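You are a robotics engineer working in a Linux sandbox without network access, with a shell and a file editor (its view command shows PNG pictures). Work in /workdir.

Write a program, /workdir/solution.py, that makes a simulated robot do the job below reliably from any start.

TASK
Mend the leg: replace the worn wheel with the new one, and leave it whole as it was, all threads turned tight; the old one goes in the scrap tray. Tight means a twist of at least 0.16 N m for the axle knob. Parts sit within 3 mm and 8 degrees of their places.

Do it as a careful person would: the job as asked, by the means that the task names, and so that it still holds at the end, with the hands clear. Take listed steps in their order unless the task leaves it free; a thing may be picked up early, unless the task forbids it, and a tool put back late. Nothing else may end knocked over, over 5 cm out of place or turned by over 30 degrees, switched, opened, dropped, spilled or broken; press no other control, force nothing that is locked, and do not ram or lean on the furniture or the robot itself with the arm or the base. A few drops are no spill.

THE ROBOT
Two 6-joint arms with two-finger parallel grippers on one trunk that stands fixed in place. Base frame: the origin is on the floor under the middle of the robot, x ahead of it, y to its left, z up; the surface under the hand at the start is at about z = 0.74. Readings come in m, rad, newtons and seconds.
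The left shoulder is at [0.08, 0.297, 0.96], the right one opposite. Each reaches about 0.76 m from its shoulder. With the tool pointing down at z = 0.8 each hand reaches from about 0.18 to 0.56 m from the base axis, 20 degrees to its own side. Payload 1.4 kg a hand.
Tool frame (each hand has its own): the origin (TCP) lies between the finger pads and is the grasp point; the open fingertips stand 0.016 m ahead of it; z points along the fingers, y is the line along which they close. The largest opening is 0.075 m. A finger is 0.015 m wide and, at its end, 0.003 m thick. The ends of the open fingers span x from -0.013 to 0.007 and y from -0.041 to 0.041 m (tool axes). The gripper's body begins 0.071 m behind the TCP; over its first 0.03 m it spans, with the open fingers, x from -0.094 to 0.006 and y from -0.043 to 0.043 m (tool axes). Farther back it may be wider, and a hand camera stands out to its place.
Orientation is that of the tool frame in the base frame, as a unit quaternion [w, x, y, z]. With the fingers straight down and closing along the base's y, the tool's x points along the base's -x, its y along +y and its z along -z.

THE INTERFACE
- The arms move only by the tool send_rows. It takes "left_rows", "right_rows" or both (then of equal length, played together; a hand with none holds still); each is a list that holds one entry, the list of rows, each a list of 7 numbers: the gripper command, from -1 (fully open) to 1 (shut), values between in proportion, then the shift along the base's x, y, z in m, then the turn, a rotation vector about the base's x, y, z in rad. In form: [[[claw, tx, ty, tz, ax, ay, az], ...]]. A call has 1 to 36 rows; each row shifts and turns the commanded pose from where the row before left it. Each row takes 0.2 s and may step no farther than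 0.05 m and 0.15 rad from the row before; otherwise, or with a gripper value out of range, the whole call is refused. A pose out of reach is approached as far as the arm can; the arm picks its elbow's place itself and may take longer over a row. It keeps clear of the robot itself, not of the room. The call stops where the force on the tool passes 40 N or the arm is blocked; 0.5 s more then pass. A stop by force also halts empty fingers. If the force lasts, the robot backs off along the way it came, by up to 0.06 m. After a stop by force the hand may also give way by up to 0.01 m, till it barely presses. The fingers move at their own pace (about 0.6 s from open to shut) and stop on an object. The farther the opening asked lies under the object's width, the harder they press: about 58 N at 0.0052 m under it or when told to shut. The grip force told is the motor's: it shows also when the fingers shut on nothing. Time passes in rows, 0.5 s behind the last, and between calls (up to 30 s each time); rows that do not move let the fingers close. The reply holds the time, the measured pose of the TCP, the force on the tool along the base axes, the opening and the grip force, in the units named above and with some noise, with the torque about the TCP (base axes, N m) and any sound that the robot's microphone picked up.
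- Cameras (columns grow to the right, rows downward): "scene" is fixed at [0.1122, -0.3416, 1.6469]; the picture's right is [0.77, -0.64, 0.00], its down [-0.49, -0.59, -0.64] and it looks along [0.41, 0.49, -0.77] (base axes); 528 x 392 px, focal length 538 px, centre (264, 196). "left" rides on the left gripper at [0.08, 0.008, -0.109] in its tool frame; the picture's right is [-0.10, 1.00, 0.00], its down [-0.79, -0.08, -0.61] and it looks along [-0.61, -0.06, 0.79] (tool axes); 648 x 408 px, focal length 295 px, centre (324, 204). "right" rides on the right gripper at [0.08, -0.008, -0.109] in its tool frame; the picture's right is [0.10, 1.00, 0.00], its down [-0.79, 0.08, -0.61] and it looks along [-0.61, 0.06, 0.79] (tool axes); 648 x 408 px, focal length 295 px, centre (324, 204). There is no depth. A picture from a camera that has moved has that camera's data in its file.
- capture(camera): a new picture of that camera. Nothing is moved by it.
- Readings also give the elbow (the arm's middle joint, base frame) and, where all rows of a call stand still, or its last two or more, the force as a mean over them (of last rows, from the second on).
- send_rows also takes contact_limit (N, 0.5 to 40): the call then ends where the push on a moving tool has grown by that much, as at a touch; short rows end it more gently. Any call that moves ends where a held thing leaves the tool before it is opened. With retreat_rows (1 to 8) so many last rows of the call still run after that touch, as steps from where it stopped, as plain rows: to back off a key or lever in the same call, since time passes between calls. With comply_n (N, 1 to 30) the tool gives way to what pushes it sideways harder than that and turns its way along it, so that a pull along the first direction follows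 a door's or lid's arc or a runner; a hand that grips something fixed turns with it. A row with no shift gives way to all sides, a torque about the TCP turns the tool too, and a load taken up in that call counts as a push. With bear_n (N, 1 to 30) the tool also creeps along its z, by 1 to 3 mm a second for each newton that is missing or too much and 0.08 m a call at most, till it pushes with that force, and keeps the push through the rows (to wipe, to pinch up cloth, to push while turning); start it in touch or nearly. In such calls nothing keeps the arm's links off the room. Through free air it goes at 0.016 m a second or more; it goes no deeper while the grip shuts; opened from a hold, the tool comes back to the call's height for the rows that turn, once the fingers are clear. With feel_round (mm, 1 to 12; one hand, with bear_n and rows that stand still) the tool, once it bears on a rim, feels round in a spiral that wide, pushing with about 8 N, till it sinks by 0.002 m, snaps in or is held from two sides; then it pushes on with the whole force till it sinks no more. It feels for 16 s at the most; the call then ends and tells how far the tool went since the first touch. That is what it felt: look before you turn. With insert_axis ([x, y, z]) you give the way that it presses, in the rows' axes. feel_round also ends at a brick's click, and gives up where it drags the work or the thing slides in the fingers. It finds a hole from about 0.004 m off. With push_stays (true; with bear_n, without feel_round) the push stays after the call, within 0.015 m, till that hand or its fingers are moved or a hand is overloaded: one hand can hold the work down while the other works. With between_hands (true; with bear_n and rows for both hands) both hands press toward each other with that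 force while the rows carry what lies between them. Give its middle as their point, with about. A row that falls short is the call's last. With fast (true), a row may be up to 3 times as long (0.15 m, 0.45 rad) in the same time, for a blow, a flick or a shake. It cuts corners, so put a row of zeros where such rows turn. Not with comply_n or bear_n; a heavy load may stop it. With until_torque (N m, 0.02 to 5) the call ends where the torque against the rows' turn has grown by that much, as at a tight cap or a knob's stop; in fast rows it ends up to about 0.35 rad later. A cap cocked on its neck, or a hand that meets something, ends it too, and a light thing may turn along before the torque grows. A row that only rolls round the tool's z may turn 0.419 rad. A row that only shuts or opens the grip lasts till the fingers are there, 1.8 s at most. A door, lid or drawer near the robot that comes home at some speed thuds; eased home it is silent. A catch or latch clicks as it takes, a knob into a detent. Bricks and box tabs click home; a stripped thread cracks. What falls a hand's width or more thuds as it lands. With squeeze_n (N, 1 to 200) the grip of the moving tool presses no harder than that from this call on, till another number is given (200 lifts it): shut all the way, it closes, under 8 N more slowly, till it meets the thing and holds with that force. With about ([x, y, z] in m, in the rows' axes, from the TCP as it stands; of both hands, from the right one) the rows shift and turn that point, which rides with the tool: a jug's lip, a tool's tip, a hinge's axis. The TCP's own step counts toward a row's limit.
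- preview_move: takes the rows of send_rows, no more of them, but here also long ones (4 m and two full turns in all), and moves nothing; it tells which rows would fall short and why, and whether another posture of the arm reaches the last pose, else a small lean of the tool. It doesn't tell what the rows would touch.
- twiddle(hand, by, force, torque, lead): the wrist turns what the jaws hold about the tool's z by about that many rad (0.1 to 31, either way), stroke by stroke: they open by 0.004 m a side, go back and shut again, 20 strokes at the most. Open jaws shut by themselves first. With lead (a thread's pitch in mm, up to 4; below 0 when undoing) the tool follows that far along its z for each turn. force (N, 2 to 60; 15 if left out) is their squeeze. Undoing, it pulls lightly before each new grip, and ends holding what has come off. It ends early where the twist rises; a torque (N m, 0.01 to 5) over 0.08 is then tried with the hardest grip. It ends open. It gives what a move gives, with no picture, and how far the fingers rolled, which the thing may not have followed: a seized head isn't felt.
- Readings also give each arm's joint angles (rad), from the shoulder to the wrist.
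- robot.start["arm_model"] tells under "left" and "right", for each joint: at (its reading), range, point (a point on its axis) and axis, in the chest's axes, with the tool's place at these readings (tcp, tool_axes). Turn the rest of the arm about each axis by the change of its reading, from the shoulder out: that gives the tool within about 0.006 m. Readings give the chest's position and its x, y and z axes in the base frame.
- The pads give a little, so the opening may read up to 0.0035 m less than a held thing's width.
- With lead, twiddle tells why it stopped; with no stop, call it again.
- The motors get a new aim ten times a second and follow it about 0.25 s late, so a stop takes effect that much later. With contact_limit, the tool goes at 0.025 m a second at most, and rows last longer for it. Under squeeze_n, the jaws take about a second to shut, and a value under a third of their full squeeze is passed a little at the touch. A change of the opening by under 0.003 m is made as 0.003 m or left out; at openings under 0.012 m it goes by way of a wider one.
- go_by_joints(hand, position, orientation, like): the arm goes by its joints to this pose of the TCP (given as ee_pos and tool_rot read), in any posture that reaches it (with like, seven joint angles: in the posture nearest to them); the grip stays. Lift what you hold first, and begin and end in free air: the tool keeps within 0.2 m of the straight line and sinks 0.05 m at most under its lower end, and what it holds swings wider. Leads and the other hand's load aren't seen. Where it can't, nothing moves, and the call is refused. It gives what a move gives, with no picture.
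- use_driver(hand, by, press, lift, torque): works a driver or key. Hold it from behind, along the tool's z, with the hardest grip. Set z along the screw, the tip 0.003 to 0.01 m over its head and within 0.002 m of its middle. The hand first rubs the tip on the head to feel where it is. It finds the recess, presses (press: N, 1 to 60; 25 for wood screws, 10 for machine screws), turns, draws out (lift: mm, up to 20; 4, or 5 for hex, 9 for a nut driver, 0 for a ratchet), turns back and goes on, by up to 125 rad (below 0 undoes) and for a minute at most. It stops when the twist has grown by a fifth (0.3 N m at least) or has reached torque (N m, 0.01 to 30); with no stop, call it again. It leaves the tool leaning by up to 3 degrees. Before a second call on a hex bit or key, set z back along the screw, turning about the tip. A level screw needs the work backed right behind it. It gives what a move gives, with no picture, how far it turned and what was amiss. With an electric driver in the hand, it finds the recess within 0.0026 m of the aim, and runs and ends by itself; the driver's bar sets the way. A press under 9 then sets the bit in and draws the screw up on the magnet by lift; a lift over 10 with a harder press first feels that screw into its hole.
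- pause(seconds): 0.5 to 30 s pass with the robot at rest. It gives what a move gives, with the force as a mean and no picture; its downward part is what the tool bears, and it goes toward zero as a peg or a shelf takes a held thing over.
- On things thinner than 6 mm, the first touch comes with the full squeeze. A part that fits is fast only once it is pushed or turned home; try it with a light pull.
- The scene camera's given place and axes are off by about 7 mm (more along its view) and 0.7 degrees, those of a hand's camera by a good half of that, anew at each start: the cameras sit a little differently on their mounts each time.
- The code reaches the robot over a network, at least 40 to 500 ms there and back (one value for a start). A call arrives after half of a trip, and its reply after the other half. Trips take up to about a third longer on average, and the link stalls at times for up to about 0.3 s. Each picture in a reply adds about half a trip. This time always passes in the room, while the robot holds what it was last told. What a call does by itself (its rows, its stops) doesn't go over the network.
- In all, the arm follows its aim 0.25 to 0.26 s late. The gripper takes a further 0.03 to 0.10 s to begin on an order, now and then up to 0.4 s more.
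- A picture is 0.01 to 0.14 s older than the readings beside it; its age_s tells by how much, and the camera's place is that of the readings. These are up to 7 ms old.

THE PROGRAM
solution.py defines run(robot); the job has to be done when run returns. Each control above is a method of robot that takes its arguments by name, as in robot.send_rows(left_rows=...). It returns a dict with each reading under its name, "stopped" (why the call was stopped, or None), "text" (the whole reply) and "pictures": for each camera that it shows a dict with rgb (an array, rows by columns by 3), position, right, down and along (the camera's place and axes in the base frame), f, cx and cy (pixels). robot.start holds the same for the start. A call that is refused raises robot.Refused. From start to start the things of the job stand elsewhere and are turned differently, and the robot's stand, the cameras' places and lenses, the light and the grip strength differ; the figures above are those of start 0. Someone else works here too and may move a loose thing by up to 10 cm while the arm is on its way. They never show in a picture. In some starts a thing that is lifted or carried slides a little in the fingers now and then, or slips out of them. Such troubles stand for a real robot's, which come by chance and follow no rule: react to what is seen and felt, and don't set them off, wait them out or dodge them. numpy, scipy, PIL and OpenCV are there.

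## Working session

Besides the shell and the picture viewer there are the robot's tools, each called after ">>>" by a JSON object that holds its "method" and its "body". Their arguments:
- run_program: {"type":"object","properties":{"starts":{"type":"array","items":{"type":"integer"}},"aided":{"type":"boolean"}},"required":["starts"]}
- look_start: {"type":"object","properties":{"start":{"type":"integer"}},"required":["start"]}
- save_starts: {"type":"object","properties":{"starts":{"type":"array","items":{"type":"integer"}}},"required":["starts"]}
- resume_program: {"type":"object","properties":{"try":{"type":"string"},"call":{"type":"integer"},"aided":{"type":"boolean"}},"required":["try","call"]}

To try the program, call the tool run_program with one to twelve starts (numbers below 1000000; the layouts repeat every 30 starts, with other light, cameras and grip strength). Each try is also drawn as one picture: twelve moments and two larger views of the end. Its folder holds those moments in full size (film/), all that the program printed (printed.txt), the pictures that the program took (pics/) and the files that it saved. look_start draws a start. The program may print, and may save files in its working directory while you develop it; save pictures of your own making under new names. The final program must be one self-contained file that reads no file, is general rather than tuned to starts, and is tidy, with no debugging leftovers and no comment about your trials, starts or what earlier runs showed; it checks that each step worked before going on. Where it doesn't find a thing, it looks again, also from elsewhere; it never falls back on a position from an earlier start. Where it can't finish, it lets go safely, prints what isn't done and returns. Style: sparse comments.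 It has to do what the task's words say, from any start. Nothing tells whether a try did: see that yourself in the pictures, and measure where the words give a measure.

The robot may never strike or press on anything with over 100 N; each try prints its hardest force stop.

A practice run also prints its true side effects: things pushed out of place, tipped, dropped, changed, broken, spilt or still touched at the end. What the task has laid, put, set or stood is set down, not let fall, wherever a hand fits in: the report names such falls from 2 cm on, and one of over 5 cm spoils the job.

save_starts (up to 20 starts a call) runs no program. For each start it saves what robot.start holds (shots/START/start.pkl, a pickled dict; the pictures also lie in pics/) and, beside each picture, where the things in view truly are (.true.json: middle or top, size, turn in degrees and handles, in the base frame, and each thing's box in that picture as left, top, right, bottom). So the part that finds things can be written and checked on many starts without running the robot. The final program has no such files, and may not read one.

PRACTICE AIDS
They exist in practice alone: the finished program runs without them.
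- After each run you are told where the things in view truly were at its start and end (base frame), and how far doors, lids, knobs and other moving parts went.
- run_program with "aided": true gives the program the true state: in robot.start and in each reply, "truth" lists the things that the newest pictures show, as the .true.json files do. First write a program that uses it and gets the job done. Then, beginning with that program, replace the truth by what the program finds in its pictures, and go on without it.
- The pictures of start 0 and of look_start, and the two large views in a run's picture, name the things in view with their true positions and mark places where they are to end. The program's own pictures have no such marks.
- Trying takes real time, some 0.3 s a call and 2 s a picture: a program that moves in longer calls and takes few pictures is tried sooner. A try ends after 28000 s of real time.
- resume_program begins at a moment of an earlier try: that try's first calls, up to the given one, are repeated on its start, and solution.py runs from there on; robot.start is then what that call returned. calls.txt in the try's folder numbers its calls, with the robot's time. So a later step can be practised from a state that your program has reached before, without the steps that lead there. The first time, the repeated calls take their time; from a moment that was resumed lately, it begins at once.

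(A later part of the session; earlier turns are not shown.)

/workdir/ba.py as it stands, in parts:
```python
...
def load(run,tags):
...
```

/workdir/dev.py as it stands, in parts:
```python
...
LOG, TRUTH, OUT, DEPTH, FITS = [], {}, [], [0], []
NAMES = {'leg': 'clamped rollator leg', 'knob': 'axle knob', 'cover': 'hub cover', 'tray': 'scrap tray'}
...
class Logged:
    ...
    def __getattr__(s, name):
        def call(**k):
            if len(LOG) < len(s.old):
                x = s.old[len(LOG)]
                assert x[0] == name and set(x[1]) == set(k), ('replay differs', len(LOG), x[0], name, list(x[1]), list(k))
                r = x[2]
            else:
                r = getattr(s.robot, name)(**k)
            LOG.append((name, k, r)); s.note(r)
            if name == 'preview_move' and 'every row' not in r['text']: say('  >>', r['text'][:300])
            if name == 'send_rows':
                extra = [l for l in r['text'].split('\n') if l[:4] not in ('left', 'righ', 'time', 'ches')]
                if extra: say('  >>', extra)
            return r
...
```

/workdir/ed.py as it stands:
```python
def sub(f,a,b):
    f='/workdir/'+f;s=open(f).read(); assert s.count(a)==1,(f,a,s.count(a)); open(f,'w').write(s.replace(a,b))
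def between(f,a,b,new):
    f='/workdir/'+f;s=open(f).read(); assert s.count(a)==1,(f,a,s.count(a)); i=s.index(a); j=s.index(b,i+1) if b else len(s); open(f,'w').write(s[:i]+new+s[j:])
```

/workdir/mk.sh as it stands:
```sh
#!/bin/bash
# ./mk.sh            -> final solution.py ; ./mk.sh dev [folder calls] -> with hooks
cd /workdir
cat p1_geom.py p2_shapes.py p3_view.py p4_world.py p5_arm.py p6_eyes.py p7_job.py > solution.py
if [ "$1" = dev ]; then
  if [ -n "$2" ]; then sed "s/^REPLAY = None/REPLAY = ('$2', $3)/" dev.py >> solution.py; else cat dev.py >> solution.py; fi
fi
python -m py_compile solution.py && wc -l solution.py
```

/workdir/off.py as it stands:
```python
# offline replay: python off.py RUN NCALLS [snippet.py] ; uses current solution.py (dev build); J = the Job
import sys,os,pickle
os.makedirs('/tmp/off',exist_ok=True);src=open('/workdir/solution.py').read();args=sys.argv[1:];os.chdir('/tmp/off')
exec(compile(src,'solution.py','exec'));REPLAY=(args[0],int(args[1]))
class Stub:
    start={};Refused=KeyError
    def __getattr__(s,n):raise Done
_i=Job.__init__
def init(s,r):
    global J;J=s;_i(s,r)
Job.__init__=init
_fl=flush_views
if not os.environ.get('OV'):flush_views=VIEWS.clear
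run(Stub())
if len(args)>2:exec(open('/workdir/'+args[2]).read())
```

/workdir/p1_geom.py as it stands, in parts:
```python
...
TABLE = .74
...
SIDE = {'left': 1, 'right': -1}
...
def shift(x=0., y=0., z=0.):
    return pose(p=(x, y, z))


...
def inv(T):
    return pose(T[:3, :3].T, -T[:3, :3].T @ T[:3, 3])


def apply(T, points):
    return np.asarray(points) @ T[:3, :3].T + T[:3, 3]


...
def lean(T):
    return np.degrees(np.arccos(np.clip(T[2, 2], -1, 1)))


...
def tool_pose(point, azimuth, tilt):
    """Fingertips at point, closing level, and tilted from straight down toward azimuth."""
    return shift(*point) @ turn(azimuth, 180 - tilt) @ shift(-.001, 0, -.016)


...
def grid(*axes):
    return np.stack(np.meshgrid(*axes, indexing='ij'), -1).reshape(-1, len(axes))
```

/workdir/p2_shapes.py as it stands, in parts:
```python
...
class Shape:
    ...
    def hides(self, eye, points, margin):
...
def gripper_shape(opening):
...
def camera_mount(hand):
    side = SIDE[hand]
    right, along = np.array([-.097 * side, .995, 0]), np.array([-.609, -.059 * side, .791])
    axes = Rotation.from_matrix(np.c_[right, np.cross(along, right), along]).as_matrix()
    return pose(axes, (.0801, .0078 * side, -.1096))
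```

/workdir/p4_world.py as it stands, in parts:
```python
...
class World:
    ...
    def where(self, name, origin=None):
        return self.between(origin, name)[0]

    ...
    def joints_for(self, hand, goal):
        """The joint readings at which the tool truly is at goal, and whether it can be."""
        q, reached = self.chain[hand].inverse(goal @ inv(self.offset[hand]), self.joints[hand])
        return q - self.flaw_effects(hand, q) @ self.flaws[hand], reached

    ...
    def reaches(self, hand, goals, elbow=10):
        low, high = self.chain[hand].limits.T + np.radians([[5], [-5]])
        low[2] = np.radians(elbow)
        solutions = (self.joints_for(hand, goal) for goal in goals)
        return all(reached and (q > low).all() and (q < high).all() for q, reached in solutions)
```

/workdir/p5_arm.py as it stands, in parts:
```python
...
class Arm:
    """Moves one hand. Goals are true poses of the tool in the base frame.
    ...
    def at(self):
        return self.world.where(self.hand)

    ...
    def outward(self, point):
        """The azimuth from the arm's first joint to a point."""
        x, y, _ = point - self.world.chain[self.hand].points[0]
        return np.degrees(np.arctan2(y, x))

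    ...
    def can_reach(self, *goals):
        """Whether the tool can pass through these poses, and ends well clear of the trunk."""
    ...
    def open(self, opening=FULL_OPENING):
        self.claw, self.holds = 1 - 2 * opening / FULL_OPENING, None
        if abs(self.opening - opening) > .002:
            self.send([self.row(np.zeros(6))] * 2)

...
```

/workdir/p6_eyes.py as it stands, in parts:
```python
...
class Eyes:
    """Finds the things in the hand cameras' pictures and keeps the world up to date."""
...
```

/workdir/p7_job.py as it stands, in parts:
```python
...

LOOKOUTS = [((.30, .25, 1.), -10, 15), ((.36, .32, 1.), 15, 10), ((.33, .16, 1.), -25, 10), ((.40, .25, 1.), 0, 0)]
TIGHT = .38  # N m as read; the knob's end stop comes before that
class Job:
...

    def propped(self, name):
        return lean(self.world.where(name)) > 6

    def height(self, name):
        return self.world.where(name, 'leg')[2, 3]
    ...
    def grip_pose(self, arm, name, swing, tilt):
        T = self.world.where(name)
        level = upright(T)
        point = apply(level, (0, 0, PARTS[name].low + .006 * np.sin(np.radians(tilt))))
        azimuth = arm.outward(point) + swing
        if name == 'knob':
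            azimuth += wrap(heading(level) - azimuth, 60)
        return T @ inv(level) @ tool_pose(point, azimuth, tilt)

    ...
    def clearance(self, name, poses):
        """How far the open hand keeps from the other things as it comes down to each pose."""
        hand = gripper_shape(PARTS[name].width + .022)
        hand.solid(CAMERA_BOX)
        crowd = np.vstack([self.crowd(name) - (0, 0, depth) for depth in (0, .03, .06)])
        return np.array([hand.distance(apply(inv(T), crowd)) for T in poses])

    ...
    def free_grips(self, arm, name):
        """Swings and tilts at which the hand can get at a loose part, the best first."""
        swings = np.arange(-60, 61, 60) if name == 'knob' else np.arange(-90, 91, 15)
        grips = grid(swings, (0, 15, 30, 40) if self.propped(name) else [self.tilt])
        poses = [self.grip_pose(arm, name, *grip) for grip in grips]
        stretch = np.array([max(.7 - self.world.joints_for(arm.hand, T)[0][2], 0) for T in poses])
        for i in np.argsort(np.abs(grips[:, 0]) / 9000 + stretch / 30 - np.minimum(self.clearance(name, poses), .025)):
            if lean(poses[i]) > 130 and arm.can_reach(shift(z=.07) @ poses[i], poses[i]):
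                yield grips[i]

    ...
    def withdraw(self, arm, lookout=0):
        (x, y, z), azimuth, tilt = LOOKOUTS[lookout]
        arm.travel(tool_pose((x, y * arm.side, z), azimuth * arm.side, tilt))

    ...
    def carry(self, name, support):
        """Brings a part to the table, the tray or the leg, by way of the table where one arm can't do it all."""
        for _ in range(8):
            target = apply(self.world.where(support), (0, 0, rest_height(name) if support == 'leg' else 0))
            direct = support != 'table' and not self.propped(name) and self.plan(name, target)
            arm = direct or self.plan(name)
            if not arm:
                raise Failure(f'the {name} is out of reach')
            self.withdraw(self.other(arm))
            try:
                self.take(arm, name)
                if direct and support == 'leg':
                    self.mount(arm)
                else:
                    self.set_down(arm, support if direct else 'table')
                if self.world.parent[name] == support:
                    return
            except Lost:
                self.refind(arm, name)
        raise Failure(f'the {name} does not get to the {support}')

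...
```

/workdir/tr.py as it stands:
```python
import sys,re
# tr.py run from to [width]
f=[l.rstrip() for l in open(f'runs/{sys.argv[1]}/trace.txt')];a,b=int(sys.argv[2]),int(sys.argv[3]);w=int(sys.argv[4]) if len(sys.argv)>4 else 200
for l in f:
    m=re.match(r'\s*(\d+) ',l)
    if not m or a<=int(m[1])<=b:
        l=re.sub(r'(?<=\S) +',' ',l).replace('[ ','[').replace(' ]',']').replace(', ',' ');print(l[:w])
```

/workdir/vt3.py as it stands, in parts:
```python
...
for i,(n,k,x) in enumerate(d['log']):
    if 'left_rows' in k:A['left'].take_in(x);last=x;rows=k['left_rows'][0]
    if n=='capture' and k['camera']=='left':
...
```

>>> {"method": "run_program", "body": {"starts": [8,17,13,20,21,22,23,25,26,27,28,29], "aided": true}}

```text
start 8: the program ran to its end; ended at 783 s after 525 calls; force stops 0; side effects: none; picture: runs/022_start8/film.png
truly, at the start (base frame, m): clamped rollator leg middle [0.444, 0.026, 0.803], turned -122.0 degrees; new wheel middle [0.522, 0.278, 0.76], turned -105.0 degrees; hub cover middle [0.408, -0.031, 0.844], turned -122.0 degrees; axle knob middle [0.408, -0.031, 0.862], turned -122.0 degrees; worn wheel middle [0.408, -0.031, 0.817], turned -122.0 degrees; leg scrap top [0.543, -0.269, 0.744], turned -91.0 degrees; scrap tray middle [0.543, -0.269, 0.754], turned -91.0 degrees
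truly, at the end (base frame, m): clamped rollator leg middle [0.444, 0.026, 0.803], turned -121.0 degrees; new wheel middle [0.409, -0.032, 0.817], turned -145.0 degrees; hub cover middle [0.409, -0.031, 0.844], turned -121.0 degrees; axle knob middle [0.409, -0.032, 0.862], turned -142.0 degrees; worn wheel middle [0.54, -0.271, 0.764], turned -155.0 degrees; leg scrap top [0.543, -0.269, 0.744], turned -91.0 degrees; scrap tray middle [0.543, -0.269, 0.754], turned -91.0 degrees
calls 525 pics 97 misses 7

start 17: the program ran to its end; ended at 836 s after 539 calls; force stops 0; side effects: none; picture: runs/022_start17/film.png
truly, at the start (base frame, m): clamped rollator leg middle [0.509, 0.023, 0.803], turned -118.0 degrees; new wheel middle [0.551, 0.274, 0.76], turned -79.0 degrees; hub cover middle [0.477, -0.037, 0.844], turned -118.0 degrees; axle knob middle [0.477, -0.037, 0.862], turned -118.0 degrees; worn wheel middle [0.477, -0.037, 0.817], turned -118.0 degrees; leg scrap top [0.552, -0.253, 0.744], turned -100.0 degrees; scrap tray middle [0.552, -0.253, 0.754], turned -100.0 degrees
truly, at the end (base frame, m): clamped rollator leg middle [0.509, 0.023, 0.803], turned -118.0 degrees; new wheel middle [0.478, -0.037, 0.817], turned -114.0 degrees; hub cover middle [0.478, -0.036, 0.844], turned -116.0 degrees; axle knob middle [0.477, -0.037, 0.862], turned -148.0 degrees; worn wheel middle [0.547, -0.253, 0.764], turned -146.0 degrees; leg scrap top [0.552, -0.253, 0.744], turned -100.0 degrees; scrap tray middle [0.552, -0.253, 0.754], turned -100.0 degrees
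calls 539 pics 97 misses 5

start 13: the program ran to its end; ended at 854 s after 537 calls; force stops 1, the hardest at 40 N; side effects: none; picture: runs/022_start13/film.png
truly, at the start (base frame, m): clamped rollator leg middle [0.477, -0.015, 0.803], turned -89.0 degrees; new wheel middle [0.565, 0.211, 0.76], turned -81.0 degrees; hub cover middle [0.478, -0.083, 0.844], turned -89.0 degrees; axle knob middle [0.478, -0.083, 0.862], turned -89.0 degrees; worn wheel middle [0.478, -0.083, 0.817], turned -89.0 degrees; leg scrap top [0.573, -0.305, 0.744], turned -74.0 degrees; scrap tray middle [0.573, -0.305, 0.754], turned -74.0 degrees
truly, at the end (base frame, m): clamped rollator leg middle [0.477, -0.015, 0.803], turned -89.0 degrees; new wheel middle [0.478, -0.083, 0.817], turned -110.0 degrees; hub cover middle [0.478, -0.082, 0.844], turned -83.0 degrees; axle knob middle [0.478, -0.083, 0.862], turned -104.0 degrees; worn wheel middle [0.567, -0.306, 0.764], turned -116.0 degrees; leg scrap top [0.573, -0.305, 0.744], turned -74.0 degrees; scrap tray middle [0.573, -0.305, 0.754], turned -74.0 degrees
calls 537 pics 102 misses 7

start 20: the program ran to its end; ended at 776 s after 511 calls; force stops 0; side effects: none; picture: runs/022_start20/film.png
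truly, at the start (base frame, m): clamped rollator leg middle [0.509, -0.028, 0.803], turned -131.0 degrees; new wheel middle [0.552, 0.205, 0.76], turned -120.0 degrees; hub cover middle [0.464, -0.079, 0.844], turned -131.0 degrees; axle knob middle [0.464, -0.079, 0.862], turned -131.0 degrees; worn wheel middle [0.464, -0.079, 0.817], turned -131.0 degrees; leg scrap top [0.53, -0.293, 0.744], turned -91.0 degrees; scrap tray middle [0.53, -0.293, 0.754], turned -91.0 degrees
truly, at the end (base frame, m): clamped rollator leg middle [0.509, -0.028, 0.803], turned -131.0 degrees; new wheel middle [0.465, -0.08, 0.817], turned -154.0 degrees; hub cover middle [0.464, -0.08, 0.844], turned -127.0 degrees; axle knob middle [0.464, -0.079, 0.862], turned -151.0 degrees; worn wheel middle [0.526, -0.294, 0.764], turned -158.0 degrees; leg scrap top [0.53, -0.293, 0.744], turned -91.0 degrees; scrap tray middle [0.53, -0.293, 0.754], turned -91.0 degrees
calls 511 pics 97 misses 7

start 21: the program ran to its end; ended at 904 s after 597 calls; force stops 0; side effects: none; picture: runs/022_start21/film.png
truly, at the start (base frame, m): clamped rollator leg middle [0.492, -0.027, 0.803], turned -92.0 degrees; new wheel middle [0.506, 0.232, 0.76], turned -101.0 degrees; hub cover middle [0.49, -0.095, 0.844], turned -92.0 degrees; axle knob middle [0.49, -0.095, 0.862], turned -92.0 degrees; worn wheel middle [0.49, -0.095, 0.817], turned -92.0 degrees; leg scrap top [0.531, -0.301, 0.744], turned -88.0 degrees; scrap tray middle [0.531, -0.301, 0.754], turned -88.0 degrees
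truly, at the end (base frame, m): clamped rollator leg middle [0.492, -0.027, 0.803], turned -92.0 degrees; new wheel middle [0.491, -0.095, 0.817], turned -135.0 degrees; hub cover middle [0.25, -0.152, 0.747], turned -84.0 degrees; axle knob middle [0.308, -0.045, 0.749], turned -72.0 degrees; worn wheel middle [0.522, -0.302, 0.764], turned -118.0 degrees; leg scrap top [0.531, -0.301, 0.744], turned -88.0 degrees; scrap tray middle [0.531, -0.301, 0.754], turned -88.0 degrees
Stopped: the cover does not get to the leg. Not done: put the cover back, screw the knob on tight, make sure that the worn wheel is still in the tray.
calls 597 pics 113 misses 96

start 22: the program ran to its end; ended at 875 s after 528 calls; force stops 0; side effects: none; picture: runs/022_start22/film.png
truly, at the start (base frame, m): clamped rollator leg middle [0.456, -0.079, 0.803], turned -107.0 degrees; new wheel middle [0.534, 0.186, 0.76], turned -75.0 degrees; hub cover middle [0.436, -0.143, 0.844], turned -107.0 degrees; axle knob middle [0.436, -0.143, 0.862], turned -107.0 degrees; worn wheel middle [0.436, -0.143, 0.817], turned -107.0 degrees; leg scrap top [0.541, -0.339, 0.744], turned -100.0 degrees; scrap tray middle [0.541, -0.339, 0.754], turned -100.0 degrees
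truly, at the end (base frame, m): clamped rollator leg middle [0.456, -0.079, 0.803], turned -107.0 degrees; new wheel middle [0.436, -0.143, 0.817], turned -111.0 degrees; hub cover middle [0.436, -0.143, 0.844], turned -109.0 degrees; axle knob middle [0.436, -0.143, 0.862], turned -98.0 degrees; worn wheel middle [0.537, -0.338, 0.764], turned -135.0 degrees; leg scrap top [0.541, -0.339, 0.744], turned -100.0 degrees; scrap tray middle [0.541, -0.339, 0.754], turned -100.0 degrees
calls 528 pics 98 misses 8

start 23: the program ran to its end; ended at 849 s after 518 calls; force stops 0; side effects: none; picture: runs/022_start23/film.png
truly, at the start (base frame, m): clamped rollator leg middle [0.4, 0.134, 0.803], turned -75.0 degrees; new wheel middle [0.482, 0.381, 0.76], turned -84.0 degrees; hub cover middle [0.418, 0.069, 0.844], turned -75.0 degrees; axle knob middle [0.418, 0.069, 0.862], turned -75.0 degrees; worn wheel middle [0.418, 0.069, 0.817], turned -75.0 degrees; leg scrap top [0.472, -0.16, 0.744], turned -67.0 degrees; scrap tray middle [0.472, -0.16, 0.754], turned -67.0 degrees
truly, at the end (base frame, m): clamped rollator leg middle [0.4, 0.134, 0.803], turned -75.0 degrees; new wheel middle [0.419, 0.068, 0.817], turned -127.0 degrees; hub cover middle [0.418, 0.068, 0.844], turned -75.0 degrees; axle knob middle [0.418, 0.069, 0.862], turned -97.0 degrees; worn wheel middle [0.466, -0.163, 0.764], turned -101.0 degrees; leg scrap top [0.472, -0.16, 0.744], turned -67.0 degrees; scrap tray middle [0.472, -0.16, 0.754], turned -67.0 degrees
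calls 518 pics 97 misses 6

start 25: the program ran to its end; ended at 879 s after 530 calls; force stops 0; side effects: none; picture: runs/022_start25/film.png
truly, at the start (base frame, m): clamped rollator leg middle [0.48, -0.008, 0.803], turned -147.0 degrees; new wheel middle [0.525, 0.219, 0.76], turned -116.0 degrees; hub cover middle [0.424, -0.045, 0.844], turned -147.0 degrees; axle knob middle [0.424, -0.045, 0.862], turned -147.0 degrees; worn wheel middle [0.424, -0.045, 0.817], turned -147.0 degrees; leg scrap top [0.56, -0.292, 0.744], turned -86.0 degrees
truly, at the end (base frame, m): clamped rollator leg middle [0.48, -0.008, 0.803], turned -147.0 degrees; new wheel middle [0.424, -0.045, 0.817], turned -149.0 degrees; hub cover middle [0.424, -0.044, 0.844], turned -145.0 degrees; axle knob middle [0.424, -0.045, 0.862], turned -146.0 degrees; worn wheel middle [0.558, -0.294, 0.764], turned 178.0 degrees; leg scrap top [0.56, -0.292, 0.744], turned -86.0 degrees; scrap tray middle [0.56, -0.292, 0.754], turned -86.0 degrees
calls 530 pics 99 misses 11

start 26: the program ran to its end; ended at 914 s after 520 calls; force stops 0; side effects: none; picture: runs/022_start26/film.png
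truly, at the start (base frame, m): clamped rollator leg middle [0.451, 0.14, 0.803], turned -61.0 degrees; new wheel middle [0.554, 0.384, 0.76], turned -82.0 degrees; hub cover middle [0.483, 0.08, 0.844], turned -61.0 degrees; axle knob middle [0.483, 0.08, 0.862], turned -61.0 degrees; worn wheel middle [0.483, 0.08, 0.817], turned -61.0 degrees; leg scrap top [0.544, -0.134, 0.744], turned -90.0 degrees; scrap tray middle [0.544, -0.134, 0.754], turned -90.0 degrees
truly, at the end (base frame, m): clamped rollator leg middle [0.451, 0.14, 0.803], turned -61.0 degrees; new wheel middle [0.483, 0.08, 0.817], turned -124.0 degrees; hub cover middle [0.483, 0.08, 0.844], turned -63.0 degrees; axle knob middle [0.483, 0.08, 0.862], turned -101.0 degrees; worn wheel middle [0.539, -0.138, 0.764], turned -86.0 degrees; leg scrap top [0.545, -0.134, 0.744], turned -90.0 degrees; scrap tray middle [0.545, -0.134, 0.754], turned -90.0 degrees
calls 520 pics 100 misses 5

start 27: the program ran to its end; ended at 829 s after 539 calls; force stops 0; side effects: none; picture: runs/022_start27/film.png
truly, at the start (base frame, m): clamped rollator leg middle [0.425, 0.021, 0.803], turned -87.0 degrees; new wheel middle [0.47, 0.262, 0.76], turned -94.0 degrees; hub cover middle [0.429, -0.047, 0.844], turned -87.0 degrees; axle knob middle [0.429, -0.047, 0.862], turned -87.0 degrees; worn wheel middle [0.429, -0.047, 0.817], turned -87.0 degrees; leg scrap top [0.511, -0.265, 0.744], turned -86.0 degrees; scrap tray middle [0.511, -0.265, 0.754], turned -86.0 degrees
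truly, at the end (base frame, m): clamped rollator leg middle [0.425, 0.021, 0.803], turned -87.0 degrees; new wheel middle [0.429, -0.046, 0.817], turned -133.0 degrees; hub cover middle [0.429, -0.047, 0.844], turned -39.0 degrees; axle knob middle [0.429, -0.047, 0.862], turned -78.0 degrees; worn wheel middle [0.506, -0.267, 0.764], turned -116.0 degrees; leg scrap top [0.511, -0.265, 0.744], turned -86.0 degrees; scrap tray middle [0.511, -0.265, 0.754], turned -86.0 degrees
calls 539 pics 100 misses 8

start 28: the program ran to its end; ended at 1032 s after 620 calls; force stops 0; side effects: none; picture: runs/022_start28/film.png
truly, at the start (base frame, m): clamped rollator leg middle [0.446, 0.006, 0.803], turned -51.0 degrees; new wheel middle [0.504, 0.283, 0.76], turned -101.0 degrees; hub cover middle [0.488, -0.047, 0.844], turned -51.0 degrees; axle knob middle [0.488, -0.047, 0.862], turned -51.0 degrees; worn wheel middle [0.488, -0.047, 0.817], turned -51.0 degrees; leg scrap top [0.515, -0.259, 0.744], turned -72.0 degrees; scrap tray middle [0.515, -0.259, 0.754], turned -72.0 degrees
truly, at the end (base frame, m): clamped rollator leg middle [0.446, 0.006, 0.803], turned -52.0 degrees; new wheel middle [0.489, -0.047, 0.817], turned -138.0 degrees; hub cover middle [0.489, -0.047, 0.844], turned -50.0 degrees; axle knob middle [0.488, -0.047, 0.862], turned -32.0 degrees; worn wheel middle [0.509, -0.261, 0.764], turned -76.0 degrees; leg scrap top [0.515, -0.259, 0.744], turned -72.0 degrees; scrap tray middle [0.515, -0.259, 0.754], turned -72.0 degrees
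calls 620 pics 118 misses 3

start 29: the program ran to its end; ended at 1177 s after 723 calls; force stops 0; side effects: none; picture: runs/022_start29/film.png
truly, at the start (base frame, m): clamped rollator leg middle [0.464, 0.092, 0.803], turned -38.0 degrees; new wheel middle [0.556, 0.326, 0.76], turned -71.0 degrees; hub cover middle [0.517, 0.05, 0.844], turned -38.0 degrees; axle knob middle [0.517, 0.05, 0.862], turned -38.0 degrees; worn wheel middle [0.517, 0.05, 0.817], turned -38.0 degrees; leg scrap top [0.543, -0.208, 0.744], turned -92.0 degrees; scrap tray middle [0.543, -0.208, 0.754], turned -92.0 degrees
truly, at the end (base frame, m): clamped rollator leg middle [0.464, 0.092, 0.803], turned -38.0 degrees; new wheel middle [0.517, 0.05, 0.817], turned -98.0 degrees; hub cover middle [0.516, 0.05, 0.844], turned -35.0 degrees; axle knob middle [0.517, 0.05, 0.862], turned -30.0 degrees; worn wheel middle [0.539, -0.211, 0.764], turned -64.0 degrees; leg scrap top [0.543, -0.208, 0.744], turned -92.0 degrees; scrap tray middle [0.543, -0.208, 0.754], turned -92.0 degrees
calls 723 pics 135 misses 4
```

```bash
cd /workdir; python scan.py 022 | cut -c1-620
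```

```text
022_start13 168:STOP(approach); 175:refind right cover; 180:MISS r cover 0.16/12 (refind); 289:wig; 398:MISS l knob 0.34/8 (mount)
022_start17 272:wig; 279:wig
022_start20 
022_start21 243:refind left new wheel; 248:MISS l new wheel 0.27/83 (refind); 251:moved new wheel [-15.  -1.   0.]; 286:wig; 322:MISS r cover 0.04/5 (approach); 322:refind right cover; 328:MISS r cover 0.43/30 (refind); 330:MISS l cover 0.43/22 (refind); 334:MISS r cover 0.49/26 (refind); 338:MISS l cover 0.42/27 (refind); 342:MISS r cover 0.37/32 (refind); 346:moved cover [-56.  11.   0.]; 361:refind right cover; 364:MISS r cover 0.49/33 (refind); 366:MISS l cover 0.53/28 (refind); 370:MISS r cover 0.33/25 (refind); 374:MISS l cover 0.53/23 (refind); 378:MISS r cover 0.39/32 (refind); 397:refind right cover; 400
022_start22 265:wig; 368:MISS l knob 0.35/7 (mount)
022_start23 374:MISS r knob 0.37/8 (mount)
022_start25 281:wig
022_start26 236:MISS l new wheel 0.04/13 (approach); 236:refind left new wheel; 242:moved new wheel [-84.  45.   0.]; 385:wig
022_start27 265:wig; 303:MISS r cover 0.11/13 (approach); 303:refind right cover; 309:moved cover [43. 57.  0.]; 398:MISS l knob 0.35/8 (mount)
022_start28 390:wig
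022_start29 
022_start8 
```

```bash
cd /workdir && python tr.py 022_start21 338 364 175 | grep -v withdraw | sed 's/ \[[-0-9. ]*\] w/ w/'; echo; python tr.py 022_start13 150 184 175 | grep -v withdraw | grep -v "see . leg"
```

```text
338 MISS l cover
338 MISS l cover 0.42/27
339 l t562 n5 at [300.6 247.7 1019.2] az-9.9 lag [3.7 -3.3 3.1] [-0.3 -1.6 -0.1] f [0.5 0.5 -0.5] w54.2
340 r t563 n5 at [328.5 -161.9 1016.4] az24.8 lag [0.2 -1.1 0.5] [-0. 0.2 -0.2] f [0.3 -1.2 -0.9] w74.8
342 MISS r cover
342 MISS r cover 0.37/32
343 r t570 n5 at [297.2 -248.1 1015.9] az10.1 lag [0.5 1.6 0.2] [-0.2 0.5 -0.1] f [0.7 -0.5 0.6] w74.8
344 l t572 n5 at [330.2 158. 1019.8] az-24.7 lag [1.9 -2.6 3.5] [-0.7 -1.5 0.3] f [-2.1 1.1 -1.9] w54.2
346 MISS l cover
346 see l cover 0.87/81 | in leg [61.3 -242.7 -0.1] lean 0.0 yaw 93.3 | true [250. -152. 740.] tilt 0 yaw -84.0 est [246.8 -153.4 739.3] 0.0
347 l t578 n5 at [300.5 246.4 1019.6] az-10.3 lag [3.9 -3.2 3.5] [-0.2 -1.6 -0.2] f [1.2 0.1 0.9] w54.2
347 plan cover [0.493 -0.106 0.836]
347 -> right 12 66
348 l t579 n1 at [300.6 246.8 1019.6] az-10.0 lag [3.9 -3.5 3.4] [-0.2 -1.6 -0.] f [0.0 -0.9 -0.4] w54.2
348 take right cover
348 grasp right cover
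349 >> right hand would fall short: row 2 3 (row 2: the arm would meet the robot's body; short by 0.021 m and 0.0 rad; no clear posture reaches the last pose from here; it doe
350 >> right hand would fall short: row 2 3 (row 2: the arm would meet the robot's body; short by 0.021 m and 0.0 rad; no clear posture reaches the last pose from here; it doe
351 >> right hand would fall short: row 3 (row 3: the arm would meet the robot's body; short by 0.014 m and 0.0 rad; no clear posture reaches the last pose from here; it does 
352 >> right hand would fall short: row 2 3 (row 2: the arm would meet the robot's body; short by 0.02 m and 0.0 rad; no clear posture reaches the last pose from here; it does
353 >> right hand would fall short: row 3 (row 3: the arm would meet the robot's body; short by 0.006 m and 0.0 rad; no clear posture reaches the last pose from here; it does 
354 >> right hand would fall short: row 2 3 (row 2: the arm would meet the robot's body; short by 0.018 m and 0.0 rad; no clear posture reaches the last pose from here; it doe
355 >> right hand would fall short: row 3 (row 3: the arm would meet the robot's body; short by 0.005 m and 0.0 rad; no clear posture reaches the last pose from here; it does 
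356 >> right hand would fall short: row 2 3 (row 2: the arm would meet the robot's body; short by 0.016 m and 0.0 rad; no clear posture reaches the last pose from here; it doe
357 >> right hand would fall short: row 3 (row 3: the arm would meet the robot's body; short by 0.015 m and 0.0 rad; no clear posture reaches the last pose from here; it does 
358 >> right hand would fall short: row 2 3 (row 2: the arm would meet the robot's body; short by 0.014 m and 0.0 rad; no clear posture reaches the last pose from here; it doe
359 >> right hand would fall short: row 2 3 (row 2: the arm would meet the robot's body; short by 0.035 m and 0.0 rad; no clear posture reaches the last pose from here; it doe
360 >> right hand would fall short: row 2 3 (row 2: the arm would meet the robot's body; short by 0.011 m and 0.0 rad; no clear posture reaches the last pose from here; it doe
361 >> right hand would fall short: row 2 3 (row 2: the arm would meet the robot's body; short by 0.043 m and 0.0 rad; no clear posture reaches the last pose from here; it doe
361 refind right cover
362 r t583 n1 at [297.1 -248.2 1015.5] az10.1 lag [-0.1 -0.1 -0.4] [-0. 0.1 0.] f [-0.5 -0.7 0.4] w74.8
363 l t584 n1 at [300.6 246.7 1019.6] az-10.0 lag [3.9 -3.6 3.4] [-0.2 -1.6 -0.] f [0.7 -0.8 -0.3] w54.2
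363 locate cover right left
364 MISS r cover
364 MISS r cover 0.49/33

150 r t280 n2 at [296.2 -163.1 760.2] az30.1 lag [0.3 -0.9 -1.9] [0.1 -0.1 -0.2] f [-0.2 -0.2 1.0] [-0.01 0.0 0.0] w51.5
151 r t281 n3 at [294.8 -164.5 805.5] az29.9 lag [-1.2 -1.7 -4.6] [-0.3 0.4 -0.3] f [0.5 -0.6 -0.6] [0.03 -0.01 0.01] w51.5
153 see r knob 0.61/63 innov [0.7 -0.5 0.2] [-0. 0. 0.2] | in leg [74.9 -179.4 -0.1] lean 0.1 yaw 0.4 | true [300. -162. 740.] tilt 0 yaw -89.0 est [299.4 -160.9 739.7] -88.5
153 carry cover table
153 plan cover
153 -> right 12 66
153 take right cover
153 grasp right cover
153 approach right cover (0 12)
154 r t284 n2 at [294.9 -164.5 805.6] az29.9 lag [-1. -1.6 -3.8] [-0.3 0.4 -0.3] f [-0.1 -0.1 0.1] [-0.02 0.0 0.02] w60.5
155 r t286 n5 at [295.5 -165.8 915.2] az29.5 lag [0.8 -1.6 -2.8] [0. 0. -0.5] f [0.4 0.6 -0.6] [-0.02 -0.02 0.03] w60.5
156 r t290 n17 at [474.4 -84.7 924.9] az27.5 lag [-0.9 -1.3 0.] [0.4 -0.2 -0.1] f [0.0 -1.0 -0.6] [0.01 0.0 0.01] w60.5
158 see r cover 0.63/72 innov [-0. 0. 0.1] [0. 0.1 1.7] | in leg [-0. 0. 97.] lean 0.0 yaw 1.9 | true [478. -83. 836.] tilt 0 yaw -89.0 est [477.4 -82.3 836.7] -86.9
159 r t293 n3 at [475.9 -84. 886.] az27.5 lag [0.7 -0.8 1.2] [0.4 -0.2 -0.1] f [-0.3 0.2 0.4] [-0.03 0.0 -0.04] w60.5
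161 see r cover 0.59/66 innov [0. -0.1 0.4] [0.4 0.1 0.8] | in leg [-0. 0. 97.1] lean 0.0 yaw 2.0 | true [478. -83. 836.] tilt 0 yaw -89.0 est [477.5 -82.2 836.8] -86.8
162 r t297 n1 at [475.8 -84. 858.2] az27.5 lag [0.4 -0.6 3.3] [0.4 -0.3 -0.1] f [-0.6 -0.2 0.8] [-0.01 -0.01 0.0] w60.5 {'contact_limit': 9}
164 see r cover 0.63/67 innov [0. -0.1 0.3] [0.3 0.1 -1.6] | in leg [0. -0. 97.2] lean 0.1 yaw 3.1 | true [478. -83. 836.] tilt 0 yaw -89.0 est [477.5 -82.2 836.8] -85.7
165 r t300 n1 at [475.6 -85.3 853.6] az27.5 lag [0.1 -1.6 -1.4] [-0.3 -0.1 -0.1] f [-1.3 -0.3 0.9] [0.01 -0.02 0.0] w60.5
166 r t301 n1 at [475.3 -84.6 853.8] az27.4 lag [-0.3 -0.8 -1.2] [-0.2 -0. -0.1] f [-1.8 -0.9 -0.3] [0.05 -0.04 -0.01] w60.5
167 r t302 n1 at [475.8 -83.3 854.5] az27.4 lag [0.4 0.1 -0.4] [-0.2 -0. -0.1] f [-1.0 -0.2 0.1] [0.04 0.02 0.0] w60.5
167 clasp right cover
168 >> ['stops so far: 1 the hardest at 40 N' 'stopped in row 2 (right hand): the force on the tool passed its limit at 40 N (the readings are from after the stop); the comman
168 r t304 n3 at [476.3 -82.8 856.] az27.3 lag [0. 0. 0.] [0. 0. 0.] f [3.1 0.7 0.1] [0.02 0.03 0.03] w37.4 STOP {'squeeze_n': 30}
168 draw_up right
169 >> ['stops so far: 1 the hardest at 40 N']
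169 r t306 n3 at [475.4 -84. 903.1] az27.2 lag [-0.4 -2.3 -3.7] [-0.1 0.3 -0.2] f [-0.4 -0.4 -1.6] [0.0 0.0 0.01] w37.4 {'contact_limit': 10}
171 see r cover 0.65/66 innov [-0.1 0.2 0.1] [-1.5 -0.7 0.] | in leg [1. -0.9 144.6] lean 1.7 yaw 3.1 inhand [2.4 -0. 19.1] | true [477. -84. 886.] tilt 1 yaw -83.0 est [476.7
171 set_down right table
171 free_spot right []
173 >> ['stops so far: 1 the hardest at 40 N']
173 r t311 n1 at [475. -84.8 915.5] az27.3 lag [-0.1 -1.1 -2.5] [-0.2 0.1 -0.1] f [0.1 -0.4 0.1] [0.01 -0.01 -0.02] w37.4
174 >> ['stops so far: 1 the hardest at 40 N']
174 r t313 n11 at [297.6 -23.7 915.1] az48.9 lag [-1.1 -1.7 -2.8] [-0.1 0.4 -0.3] f [-0.5 1.1 -0.9] [0.0 0.01 -0.04] w37.4
175 >> ['heard: thud' 'stops so far: 1 the hardest at 40 N' 'stopped in row 5 (right hand): the held thing left the tool; the commanded pose is now the measured one']
175 refind right cover
176 >> ['stops so far: 1 the hardest at 40 N']
176 r t317 n2 at [298.3 -23.4 814.2] az49.2 lag [-0.1 0. 0.] [0. 0. -0.1] f [-0.3 -0.5 -0.6] [0.0 -0.02 0.02] w74.9
177 >> ['stops so far: 1 the hardest at 40 N']
177 r t318 n5 at [298. -24.1 916.7] az49.5 lag [-0.1 -0.9 -1.2] [-0.3 0.2 0.3] f [-2.0 -1.7 -1.6] [0.04 -0.02 0.03] w74.9
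177 watch right
178 >> ['stops so far: 1 the hardest at 40 N']
178 r t322 n12 at [394.7 -239.3 969.1] az62.5 lag [-0.4 0.1 -0.2] [-0.2 -0. -0.2] f [1.8 0.4 0.9] [-0.01 0.01 -0.04] w74.9
180 MISS r cover 0.16/12 innov [0.1 0.2 -1.2] [0. -0. -0.]
180 locate cover right left
181 >> ['stops so far: 1 the hardest at 40 N']
181 r t326 n11 at [296.4 -251.1 1014.5] az9.9 lag [-0.6 0.1 -1.2] [-0. 0.3 0.1] f [0.2 -0.9 -0.1] [0.04 -0.01 0.02] w74.9
183 MISS r cover
183 see r cover 0.80/80 | in leg [-64.9 -176.4 -0.2] lean 0.1 yaw 88.7 | true [301. -18. 740.] tilt 0 yaw -61.0 est [299.8 -21. 739.6] -0.0
183 plan cover
183 -> right 8 66
183 take right cover
183 grasp right cover
184 approach right cover [0 8]
```

```bash
cd /workdir
cat > extra.py <<'E'
def survey(self):
    arm = self.arms['right']; self.withdraw(self.arms['left']); self.withdraw(arm)
    for x in (.22, .25):
        for y in (0, -.1, -.2, -.3, -.4):
            o = f'{x} {y:5} '
            for tilt in (10, -5, -20):
                o += f' t{tilt}:'
                for swing in (-90, -45, 0, 45, 90):
                    T = tool_pose((x, y, TABLE + .002), arm.outward((x, y, 0)) + swing, tilt)
                    o += 'k' if not self.world.reaches('right', [T]) else 'Y' if arm.can_reach(shift(z=.07) @ T, T) else '.'
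            print(o)
    for p, az, t in (((.30, .2, 1.), -20, -15), ((.30, .25, 1.), -10, -10), ((.30, .25, .97), -10, -15), ((.33, .12, .97), -30, -15), ((.30, .25, .95), -10, -20)):
        T = tool_pose((p[0], -p[1], p[2]), -az, t); print(p, az, t, np.degrees(self.world.joints_for('right', T)[0]).round(), arm.can_reach(T))
    print([l for l in OUT if '>>' in l][3][:600]); print(next(x[2]['text'] for x in LOG if x[0] == 'preview_move' and 'every' not in x[2]['text']))
    raise Done
Job.survey = survey
E
./mk.sh dev
```

```text
1488 solution.py
```

>>> {"method": "run_program", "body": {"starts": [21], "aided": true}}

```text
start 21: the program ran to its end; ended at 33 s after 152 calls; force stops 0; side effects: none; picture: runs/023_start21/film.png
truly, at the start (base frame, m): clamped rollator leg middle [0.492, -0.027, 0.803], turned -92.0 degrees; new wheel middle [0.506, 0.232, 0.76], turned -101.0 degrees; hub cover middle [0.49, -0.095, 0.844], turned -92.0 degrees; axle knob middle [0.49, -0.095, 0.862], turned -92.0 degrees; worn wheel middle [0.49, -0.095, 0.817], turned -92.0 degrees; leg scrap top [0.531, -0.301, 0.744], turned -88.0 degrees; scrap tray middle [0.531, -0.301, 0.754], turned -88.0 degrees
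truly, at the end (base frame, m): clamped rollator leg middle [0.492, -0.027, 0.803], turned -92.0 degrees; new wheel middle [0.506, 0.232, 0.76], turned -101.0 degrees; hub cover middle [0.49, -0.095, 0.844], turned -92.0 degrees; axle knob middle [0.49, -0.095, 0.862], turned -92.0 degrees; worn wheel middle [0.49, -0.095, 0.817], turned -92.0 degrees; leg scrap top [0.531, -0.301, 0.744], turned -88.0 degrees; scrap tray middle [0.531, -0.301, 0.754], turned -88.0 degrees
0.22     0  t10:..... t-5:YY... t-20:YY...
0.22  -0.1  t10:..... t-5:YY... t-20:YYY..
0.22  -0.2  t10:..... t-5:.YY.. t-20:.YY..
0.22  -0.3  t10:..... t-5:..Y.. t-20:.YYY.
0.22  -0.4  t10:..... t-5:..YY. t-20:..YY.
0.25     0  t10:..Y.. t-5:YYY.. t-20:YYY..
0.25  -0.1  t10:...Y. t-5:YYYY. t-20:YYYY.
0.25  -0.2  t10:...Y. t-5:YYYY. t-20:YYYY.
0.25  -0.3  t10:Y...Y t-5:YYYYY t-20:YYYYY
0.25  -0.4  t10:.Y..Y t-5:.YYYY t-20:.YYYY
(0.3, 0.2, 1.0) -20 -15 [ 22.  22.  74.  98.  89.   2.] False
(0.3, 0.25, 1.0) -10 -10 [ 11.  14.  83.  93.  90.   1.] False
(0.3, 0.25, 0.97) -10 -15 [ 11.  18.  87.  90.  90.   1.] False
(0.33, 0.12, 0.97) -30 -15 [  33.   39.   56.  100.   89.    3.] False
(0.3, 0.25, 0.95) -10 -20 [ 11.  23.  87.  90.  90.   1.] False
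  6   >> right hand would fall short: row 2, 3 (row 2: the arm would meet the robot's body; short by 0.071 m and 0.017 rad; no clear posture reaches the last pose from here)
right hand would fall short: row 2, 3 (row 2: the arm would meet the robot's body; short by 0.015 m and 0.0 rad; no clear posture reaches the last pose from here; it does with the tool turned by [-0.07, 0.244, -0.035] rad about the base axes)
calls 152 pics 0 misses 0
```

```bash
cd /workdir && rm extra.py && cat > sn.py <<'E'
pts=grid(np.arange(.22,.63,.02),np.arange(-.5,.51,.02),[TABLE+.01])
G=gripper_shape(.075)
def cover(hand,p,az,t):
    s=SIDE[hand];T=tool_pose((p[0],p[1]*s,p[2]),az*s,t)
    if not J.world.reaches(hand,[T],30):return None
    C=T@camera_mount(hand);Q=apply(inv(C),pts);uv=295*Q[:,:2]/np.maximum(Q[:,2:],1e-3)+(324,204)
    ok=((uv>30)&(uv<(618,378))).all(1)&(np.linalg.norm(Q,axis=1)<.55)
    return ok&~G.hides(camera_mount(hand)[:3,3],apply(inv(T),pts),.006)
def both(l):
    a,b=cover('left',*l),cover('right',*l)
    return None if a is None or b is None else a.astype(int)+b
cur=both(LOOKOUTS[0]);print((cur>0).mean(),[round(((cur+both(l))>0).mean(),2) for l in LOOKOUTS[1:]],(sum(both(l) for l in LOOKOUTS)>0).mean())
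C=[((x,y,z),az,t) for x in(.30,.35,.40) for y in(.15,.25,.35) for z in(.96,1.) for az in range(-75,76,15) for t in(0,5,10)]
C=[(l,both(l)) for l in C];C=[c for c in C if c[1] is not None]
for k in range(4):
    l,c=max(C,key=lambda c:(1-.3**(cur+c[1])).sum());cur=cur+c;print(l,(cur>0).mean().round(3),(cur>1).mean().round(3))
    if k==2:print('\n'.join(''.join(map(str,r)) for r in cur.reshape(-1,51)[::2]))
E
./mk.sh dev; python off.py 022_start21 1 sn.py
```

```text
1488 solution.py
calls 1 pics 0 misses 0Traceback (most recent call last):
  File "/workdir/off.py", line 15, in <module>
    if len(args)>2:exec(open('/workdir/'+args[2]).read())
                   ~~~~^^^^^^^^^^^^^^^^^^^^^^^^^^^^^^^^^^
  File "<string>", line 12, in <module>
TypeError: unsupported operand type(s) for +: 'int' and 'NoneType'
```

```bash
cd /workdir && sed -i 's/^cur=both(LOOKOUTS\[0\]).*/cur=both(LOOKOUTS[0]);print((cur>0).mean(),[both(l) is None for l in LOOKOUTS])/' sn.py && python off.py 022_start21 1 sn.py
```

```text
calls 1 pics 0 misses 0
0.5508870214752568 [False, False, False, True]
((0.3, 0.15, 0.96), 30, 5) 0.87 0.409
((0.35, 0.35, 0.96), -45, 5) 0.981 0.658
((0.4, 0.15, 0.96), 45, 5) 1.0 0.856
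111122222111111111111111121111111111111111222221111
222222222232222211111122323221111112222232222222222
222222222333322222243333444333342222223333222222222
222222233333444432233333323333332234444333332222222
222212333333444433223344444443322334444333333212222
111122222234444444444444444444444444444432222221111
112222222344444444444544444445444444444443222222211
122222234334444444344444363444443444444433432222221
222223442223444443444344444443444344444322244322222
111333333223334432343334444433343234433322333333111
111122221112221211111133444331111112122211122221111
((0.3, 0.35, 0.96), -30, 5) 1.0 0.965
```

```bash
cd /workdir && python - <<'E'
from ed import *
P='p7_job.py'
between(P,"LOOKOUTS =","\nTIGHT","LOOKOUTS = [((.30, .25, 1.), -10, 15), ((.30, .15, .96), 30, 5), ((.35, .35, .96), -45, 5), ((.40, .15, .96), 45, 5)]")
sub(P,".006 * np.sin(np.radians(tilt))",".006 * np.sin(np.radians(max(tilt, 0)))")
between(P,"        grips = grid(swings","            if lean(poses[i])",'''        grips = grid(swings, (self.tilt, -8, 10, 25, 40))
        poses = [self.grip_pose(arm, name, *grip) for grip in grips]
        stretch = np.array([max(.7 - self.world.joints_for(arm.hand, T)[0][2], 0) for T in poses])
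        cost = np.abs(grips - (0, self.tilt)) @ (1e-4, 1e-3) + stretch / 30 - np.minimum(self.clearance(name, poses), .025)
        for i in np.argsort(cost):
''')
sub(P,'''    def propped(self, name):
        return lean(self.world.where(name)) > 6

''','')
sub(P," and not self.propped(name)","")
import pickle,glob,numpy as np
for f in sorted(glob.glob('runs/018*/log.pkl')+glob.glob('runs/022*/log.pkl')):
    if not any(k in f for k in ('18_start11','18_start17','22_start13','22_start21')):continue
    L=pickle.load(open(f,'rb'))['log'];t0=0
    for i,(n,k,r) in enumerate(L):
        if n=='send_rows' and 'squeeze_n' in k:t0=r['time_s']
        if n=='send_rows' and 'left the tool' in r['text']:
            h='left' if 'left_rows' in k else 'right'
            print(f,i+1,round(r['time_s']-t0,1),r[h+'_width'],r[h+'_ee_pos'],len(k[h+'_rows'][0]),r['stopped'][:30],'thud' in r['text'])
E
python tr.py 022_start21 240 244 150
```

```text
runs/018_start11/log.pkl 201 3.0 0.0 [0.3935, 0.0878, 0.8932] 5 stopped in row 4 (right hand): False
runs/018_start17/log.pkl 197 3.8 0.0 [0.4751, -0.0318, 0.9158] 5 stopped in row 4 (right hand): False
runs/018_start17/log.pkl 254 5.5 0.0 [0.5068, 0.1287, 0.9421] 15 stopped in row 8 (left hand):  False
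runs/022_start13/log.pkl 175 11.7 0.0125 [0.2972, -0.0228, 0.8147] 6 stopped in row 5 (right hand): True
runs/022_start21/log.pkl 243 2.4 0.0 [0.4964, 0.2372, 0.8835] 6 stopped in row 4 (left hand):  False
240 see l new wheel 0.55/168 innov [0.2 -0.4 0.9] [-0.1 0.2 0.2] | in leg [-324.6 9.3 -0.3] lean 0.1 yaw 92.6 | true [506. 232. 740.] tilt 0 yaw -101.
240 clasp left new wheel
241 l t418 n3 at [502. 225.2 786.2] az-9.4 lag [0.8 -1.3 1.7] [-0. -0.2 0.1] f [0.1 -0.7 1.3] [-0.01 0.04 0.01] w33.2 {'squeeze_n': 55}
242 l t419 n2 at [494.7 226.5 810.8] az-9.5 lag [-7.4 1.3 -9.7] [0.2 1.9 -0.1] f [1.7 -0.3 -2.4] [0.01 0.05 0.02] w33.2
242 mount left
243 >> ['stopped in row 4 (left hand): the held thing left the tool; the commanded pose is now the measured one']
243 refind left new wheel
244 l t422 n2 at [499.2 226.7 892.] az-9.2 lag [-0.1 -0.4 -0.2] [0.1 -0. 0.] f [0.0 0.1 -0.1] [-0.02 -0.01 0.0] w75.0
```

```bash
cd /workdir && grep -n "carry cover leg" runs/022_start20/trace.txt | head -1; cat > extra.py <<'E'
RNG = np.random.default_rng(SEED := 1); DROP = {'at': None, 'left': 0}
_take, _send, _refind = Job.take, Arm.send, Job.refind
_hand_over = Eyes.hand_over
def hand_over(self, name, hand):
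    _hand_over(self, name, hand)
    DROP['at'] = RNG.integers(2, 26) if len(LOG) > FROM and DROP['left'] > 0 else None
Eyes.hand_over = hand_over
def send(self, rows, **k):
    if self.holds and DROP['at'] is not None:
        if DROP['at'] < len(rows):
            n = DROP['at']; DROP['at'] = None; DROP['left'] -= 1; name = self.holds
            rows = rows[:n] + [[-.6, *r[1:]] for r in rows[n:n + 2]] + [[-.6] + [0.] * 6] + [[1.] + [0.] * 6] * 4
            self.holds = None; _send(self, rows); self.aim = self.reading
            DROP['where'] = np.round(self.at[:3, 3], 2); DROP['thud'] = 'thud' in LOG[-1][2]['text']; raise Lost
        DROP['at'] -= len(rows)
    return _send(self, rows, **k)
Arm.send = send
def refind(self, arm, name):
    try: _refind(self, arm, name)
    finally:
        t = TRUTH[NAMES.get(name, name)]; T = self.world.where(name)
        print(len(LOG), name, 'from', DROP.pop('where', None), 'true', t['centre'], t['tilt'], 'est', np.round(1e3 * T[:3, 3]), round(lean(T)), self.world.parent[name])
Job.refind = refind
_carry = Job.carry
def carry(self, name, support):
    if len(LOG) < FROM: return _carry(self, name, support)
    DROP['left'] = NDROP
    for _ in range(4):
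        try: return _carry(self, name, support)
        except Failure as e:
            if 'does not get' not in str(e): raise
Job.carry = carry
def screw_down(self, arm): raise Done
Job.screw_down = screw_down
FROM, NDROP = 280, 10
E

```

```text
420:282 carry cover leg 
```

```bash
cd /workdir && ./mk.sh dev 022_start20 282
```

```text
1486 solution.py
```

>>> {"method": "resume_program", "body": {"try": "022_start20", "call": 282, "aided": true}}

```text
start 20: the program ran to its end; ended at 961 s after 266 calls; force stops 0; side effects: none; picture: runs/024_start20/film.png
truly, at the start (base frame, m): clamped rollator leg middle [0.509, -0.028, 0.803], turned -131.0 degrees; new wheel middle [0.552, 0.205, 0.76], turned -120.0 degrees; hub cover middle [0.464, -0.079, 0.844], turned -131.0 degrees; axle knob middle [0.464, -0.079, 0.862], turned -131.0 degrees; worn wheel middle [0.464, -0.079, 0.817], turned -131.0 degrees; leg scrap top [0.53, -0.293, 0.744], turned -91.0 degrees; scrap tray middle [0.53, -0.293, 0.754], turned -91.0 degrees
truly, at the end (base frame, m): clamped rollator leg middle [0.509, -0.029, 0.803], turned -131.0 degrees; new wheel middle [0.465, -0.08, 0.817], turned -154.0 degrees; hub cover middle [0.422, -0.07, 0.836], turned -86.0 degrees; axle knob middle [0.303, -0.184, 0.749], turned -153.0 degrees; worn wheel middle [0.526, -0.294, 0.764], turned -158.0 degrees; leg scrap top [0.53, -0.293, 0.744], turned -91.0 degrees; scrap tray middle [0.53, -0.293, 0.754], turned -91.0 degrees
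310 cover from [ 0.4 -0.1  0.9] true [0.352, -0.041, 0.747] 0 est [346. -43. 740.] 0 table
392 cover from [ 0.4 -0.1  0.9] true [0.422, -0.07, 0.836] 14 est [ 543.   28.  782.] 45 table
444 cover from None true [0.422, -0.07, 0.836] 14 est [ 571. -357.  781.] 44 table
491 cover from None true [0.422, -0.07, 0.836] 14 est [ 571. -356.  781.] 45 table
547 cover from None true [0.422, -0.07, 0.836] 14 est [ 552.   60.  760.] 23 table
Stopped: the cover is not to be seen. Not done: put the cover back, screw the knob on tight, make sure that the worn wheel is still in the tray.
calls 548 pics 123 misses 122
```

```bash
cd /workdir && python tr.py 024_start20 325 345 140 | grep -v withdraw | grep -v " t[0-9]* n" ; ls runs/024_start20/pics | sed -n 1,400p | tr '\n' ' ' | cut -c1-300; python - <<'E'
import pickle,cv2,numpy as np
L=pickle.load(open('runs/024_start20/log.pkl','rb'))['log']
I=[(i+1,r['pictures'][k['camera']]['rgb']) for i,(n,k,r) in enumerate(L) if n=='capture' and 322<i<345][:4]
print([i for i,_ in I]);cv2.imwrite('v/m.png',np.vstack([np.hstack([I[0][1],I[1][1]]),np.hstack([I[2][1],I[3][1]])])[:,:,::-1])
E
```

```text
326 mount right
328 refind right cover
331 watch right
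334 MISS r cover 0.29/23 innov [0.1 0. -13.4] [0. -0. -2.7]
334 locate cover right left
337 MISS r cover
337 MISS r cover 0.35/22
339 MISS l cover
339 MISS l cover 0.48/24
343 MISS r cover
343 MISS r cover 0.50/27
333_right.json 333_right.png 336_right.json 336_right.png 339_right.json 339_right.png 351_right.json 351_right.png 354_right.json 354_right.png 362_right.json 362_right.png 365_right.json 365_right.png 368_right.json 368_right.png 380_right.json 380_right.png 383_right.json 383_right.png 385_left.j
[334, 337, 339, 343]
```

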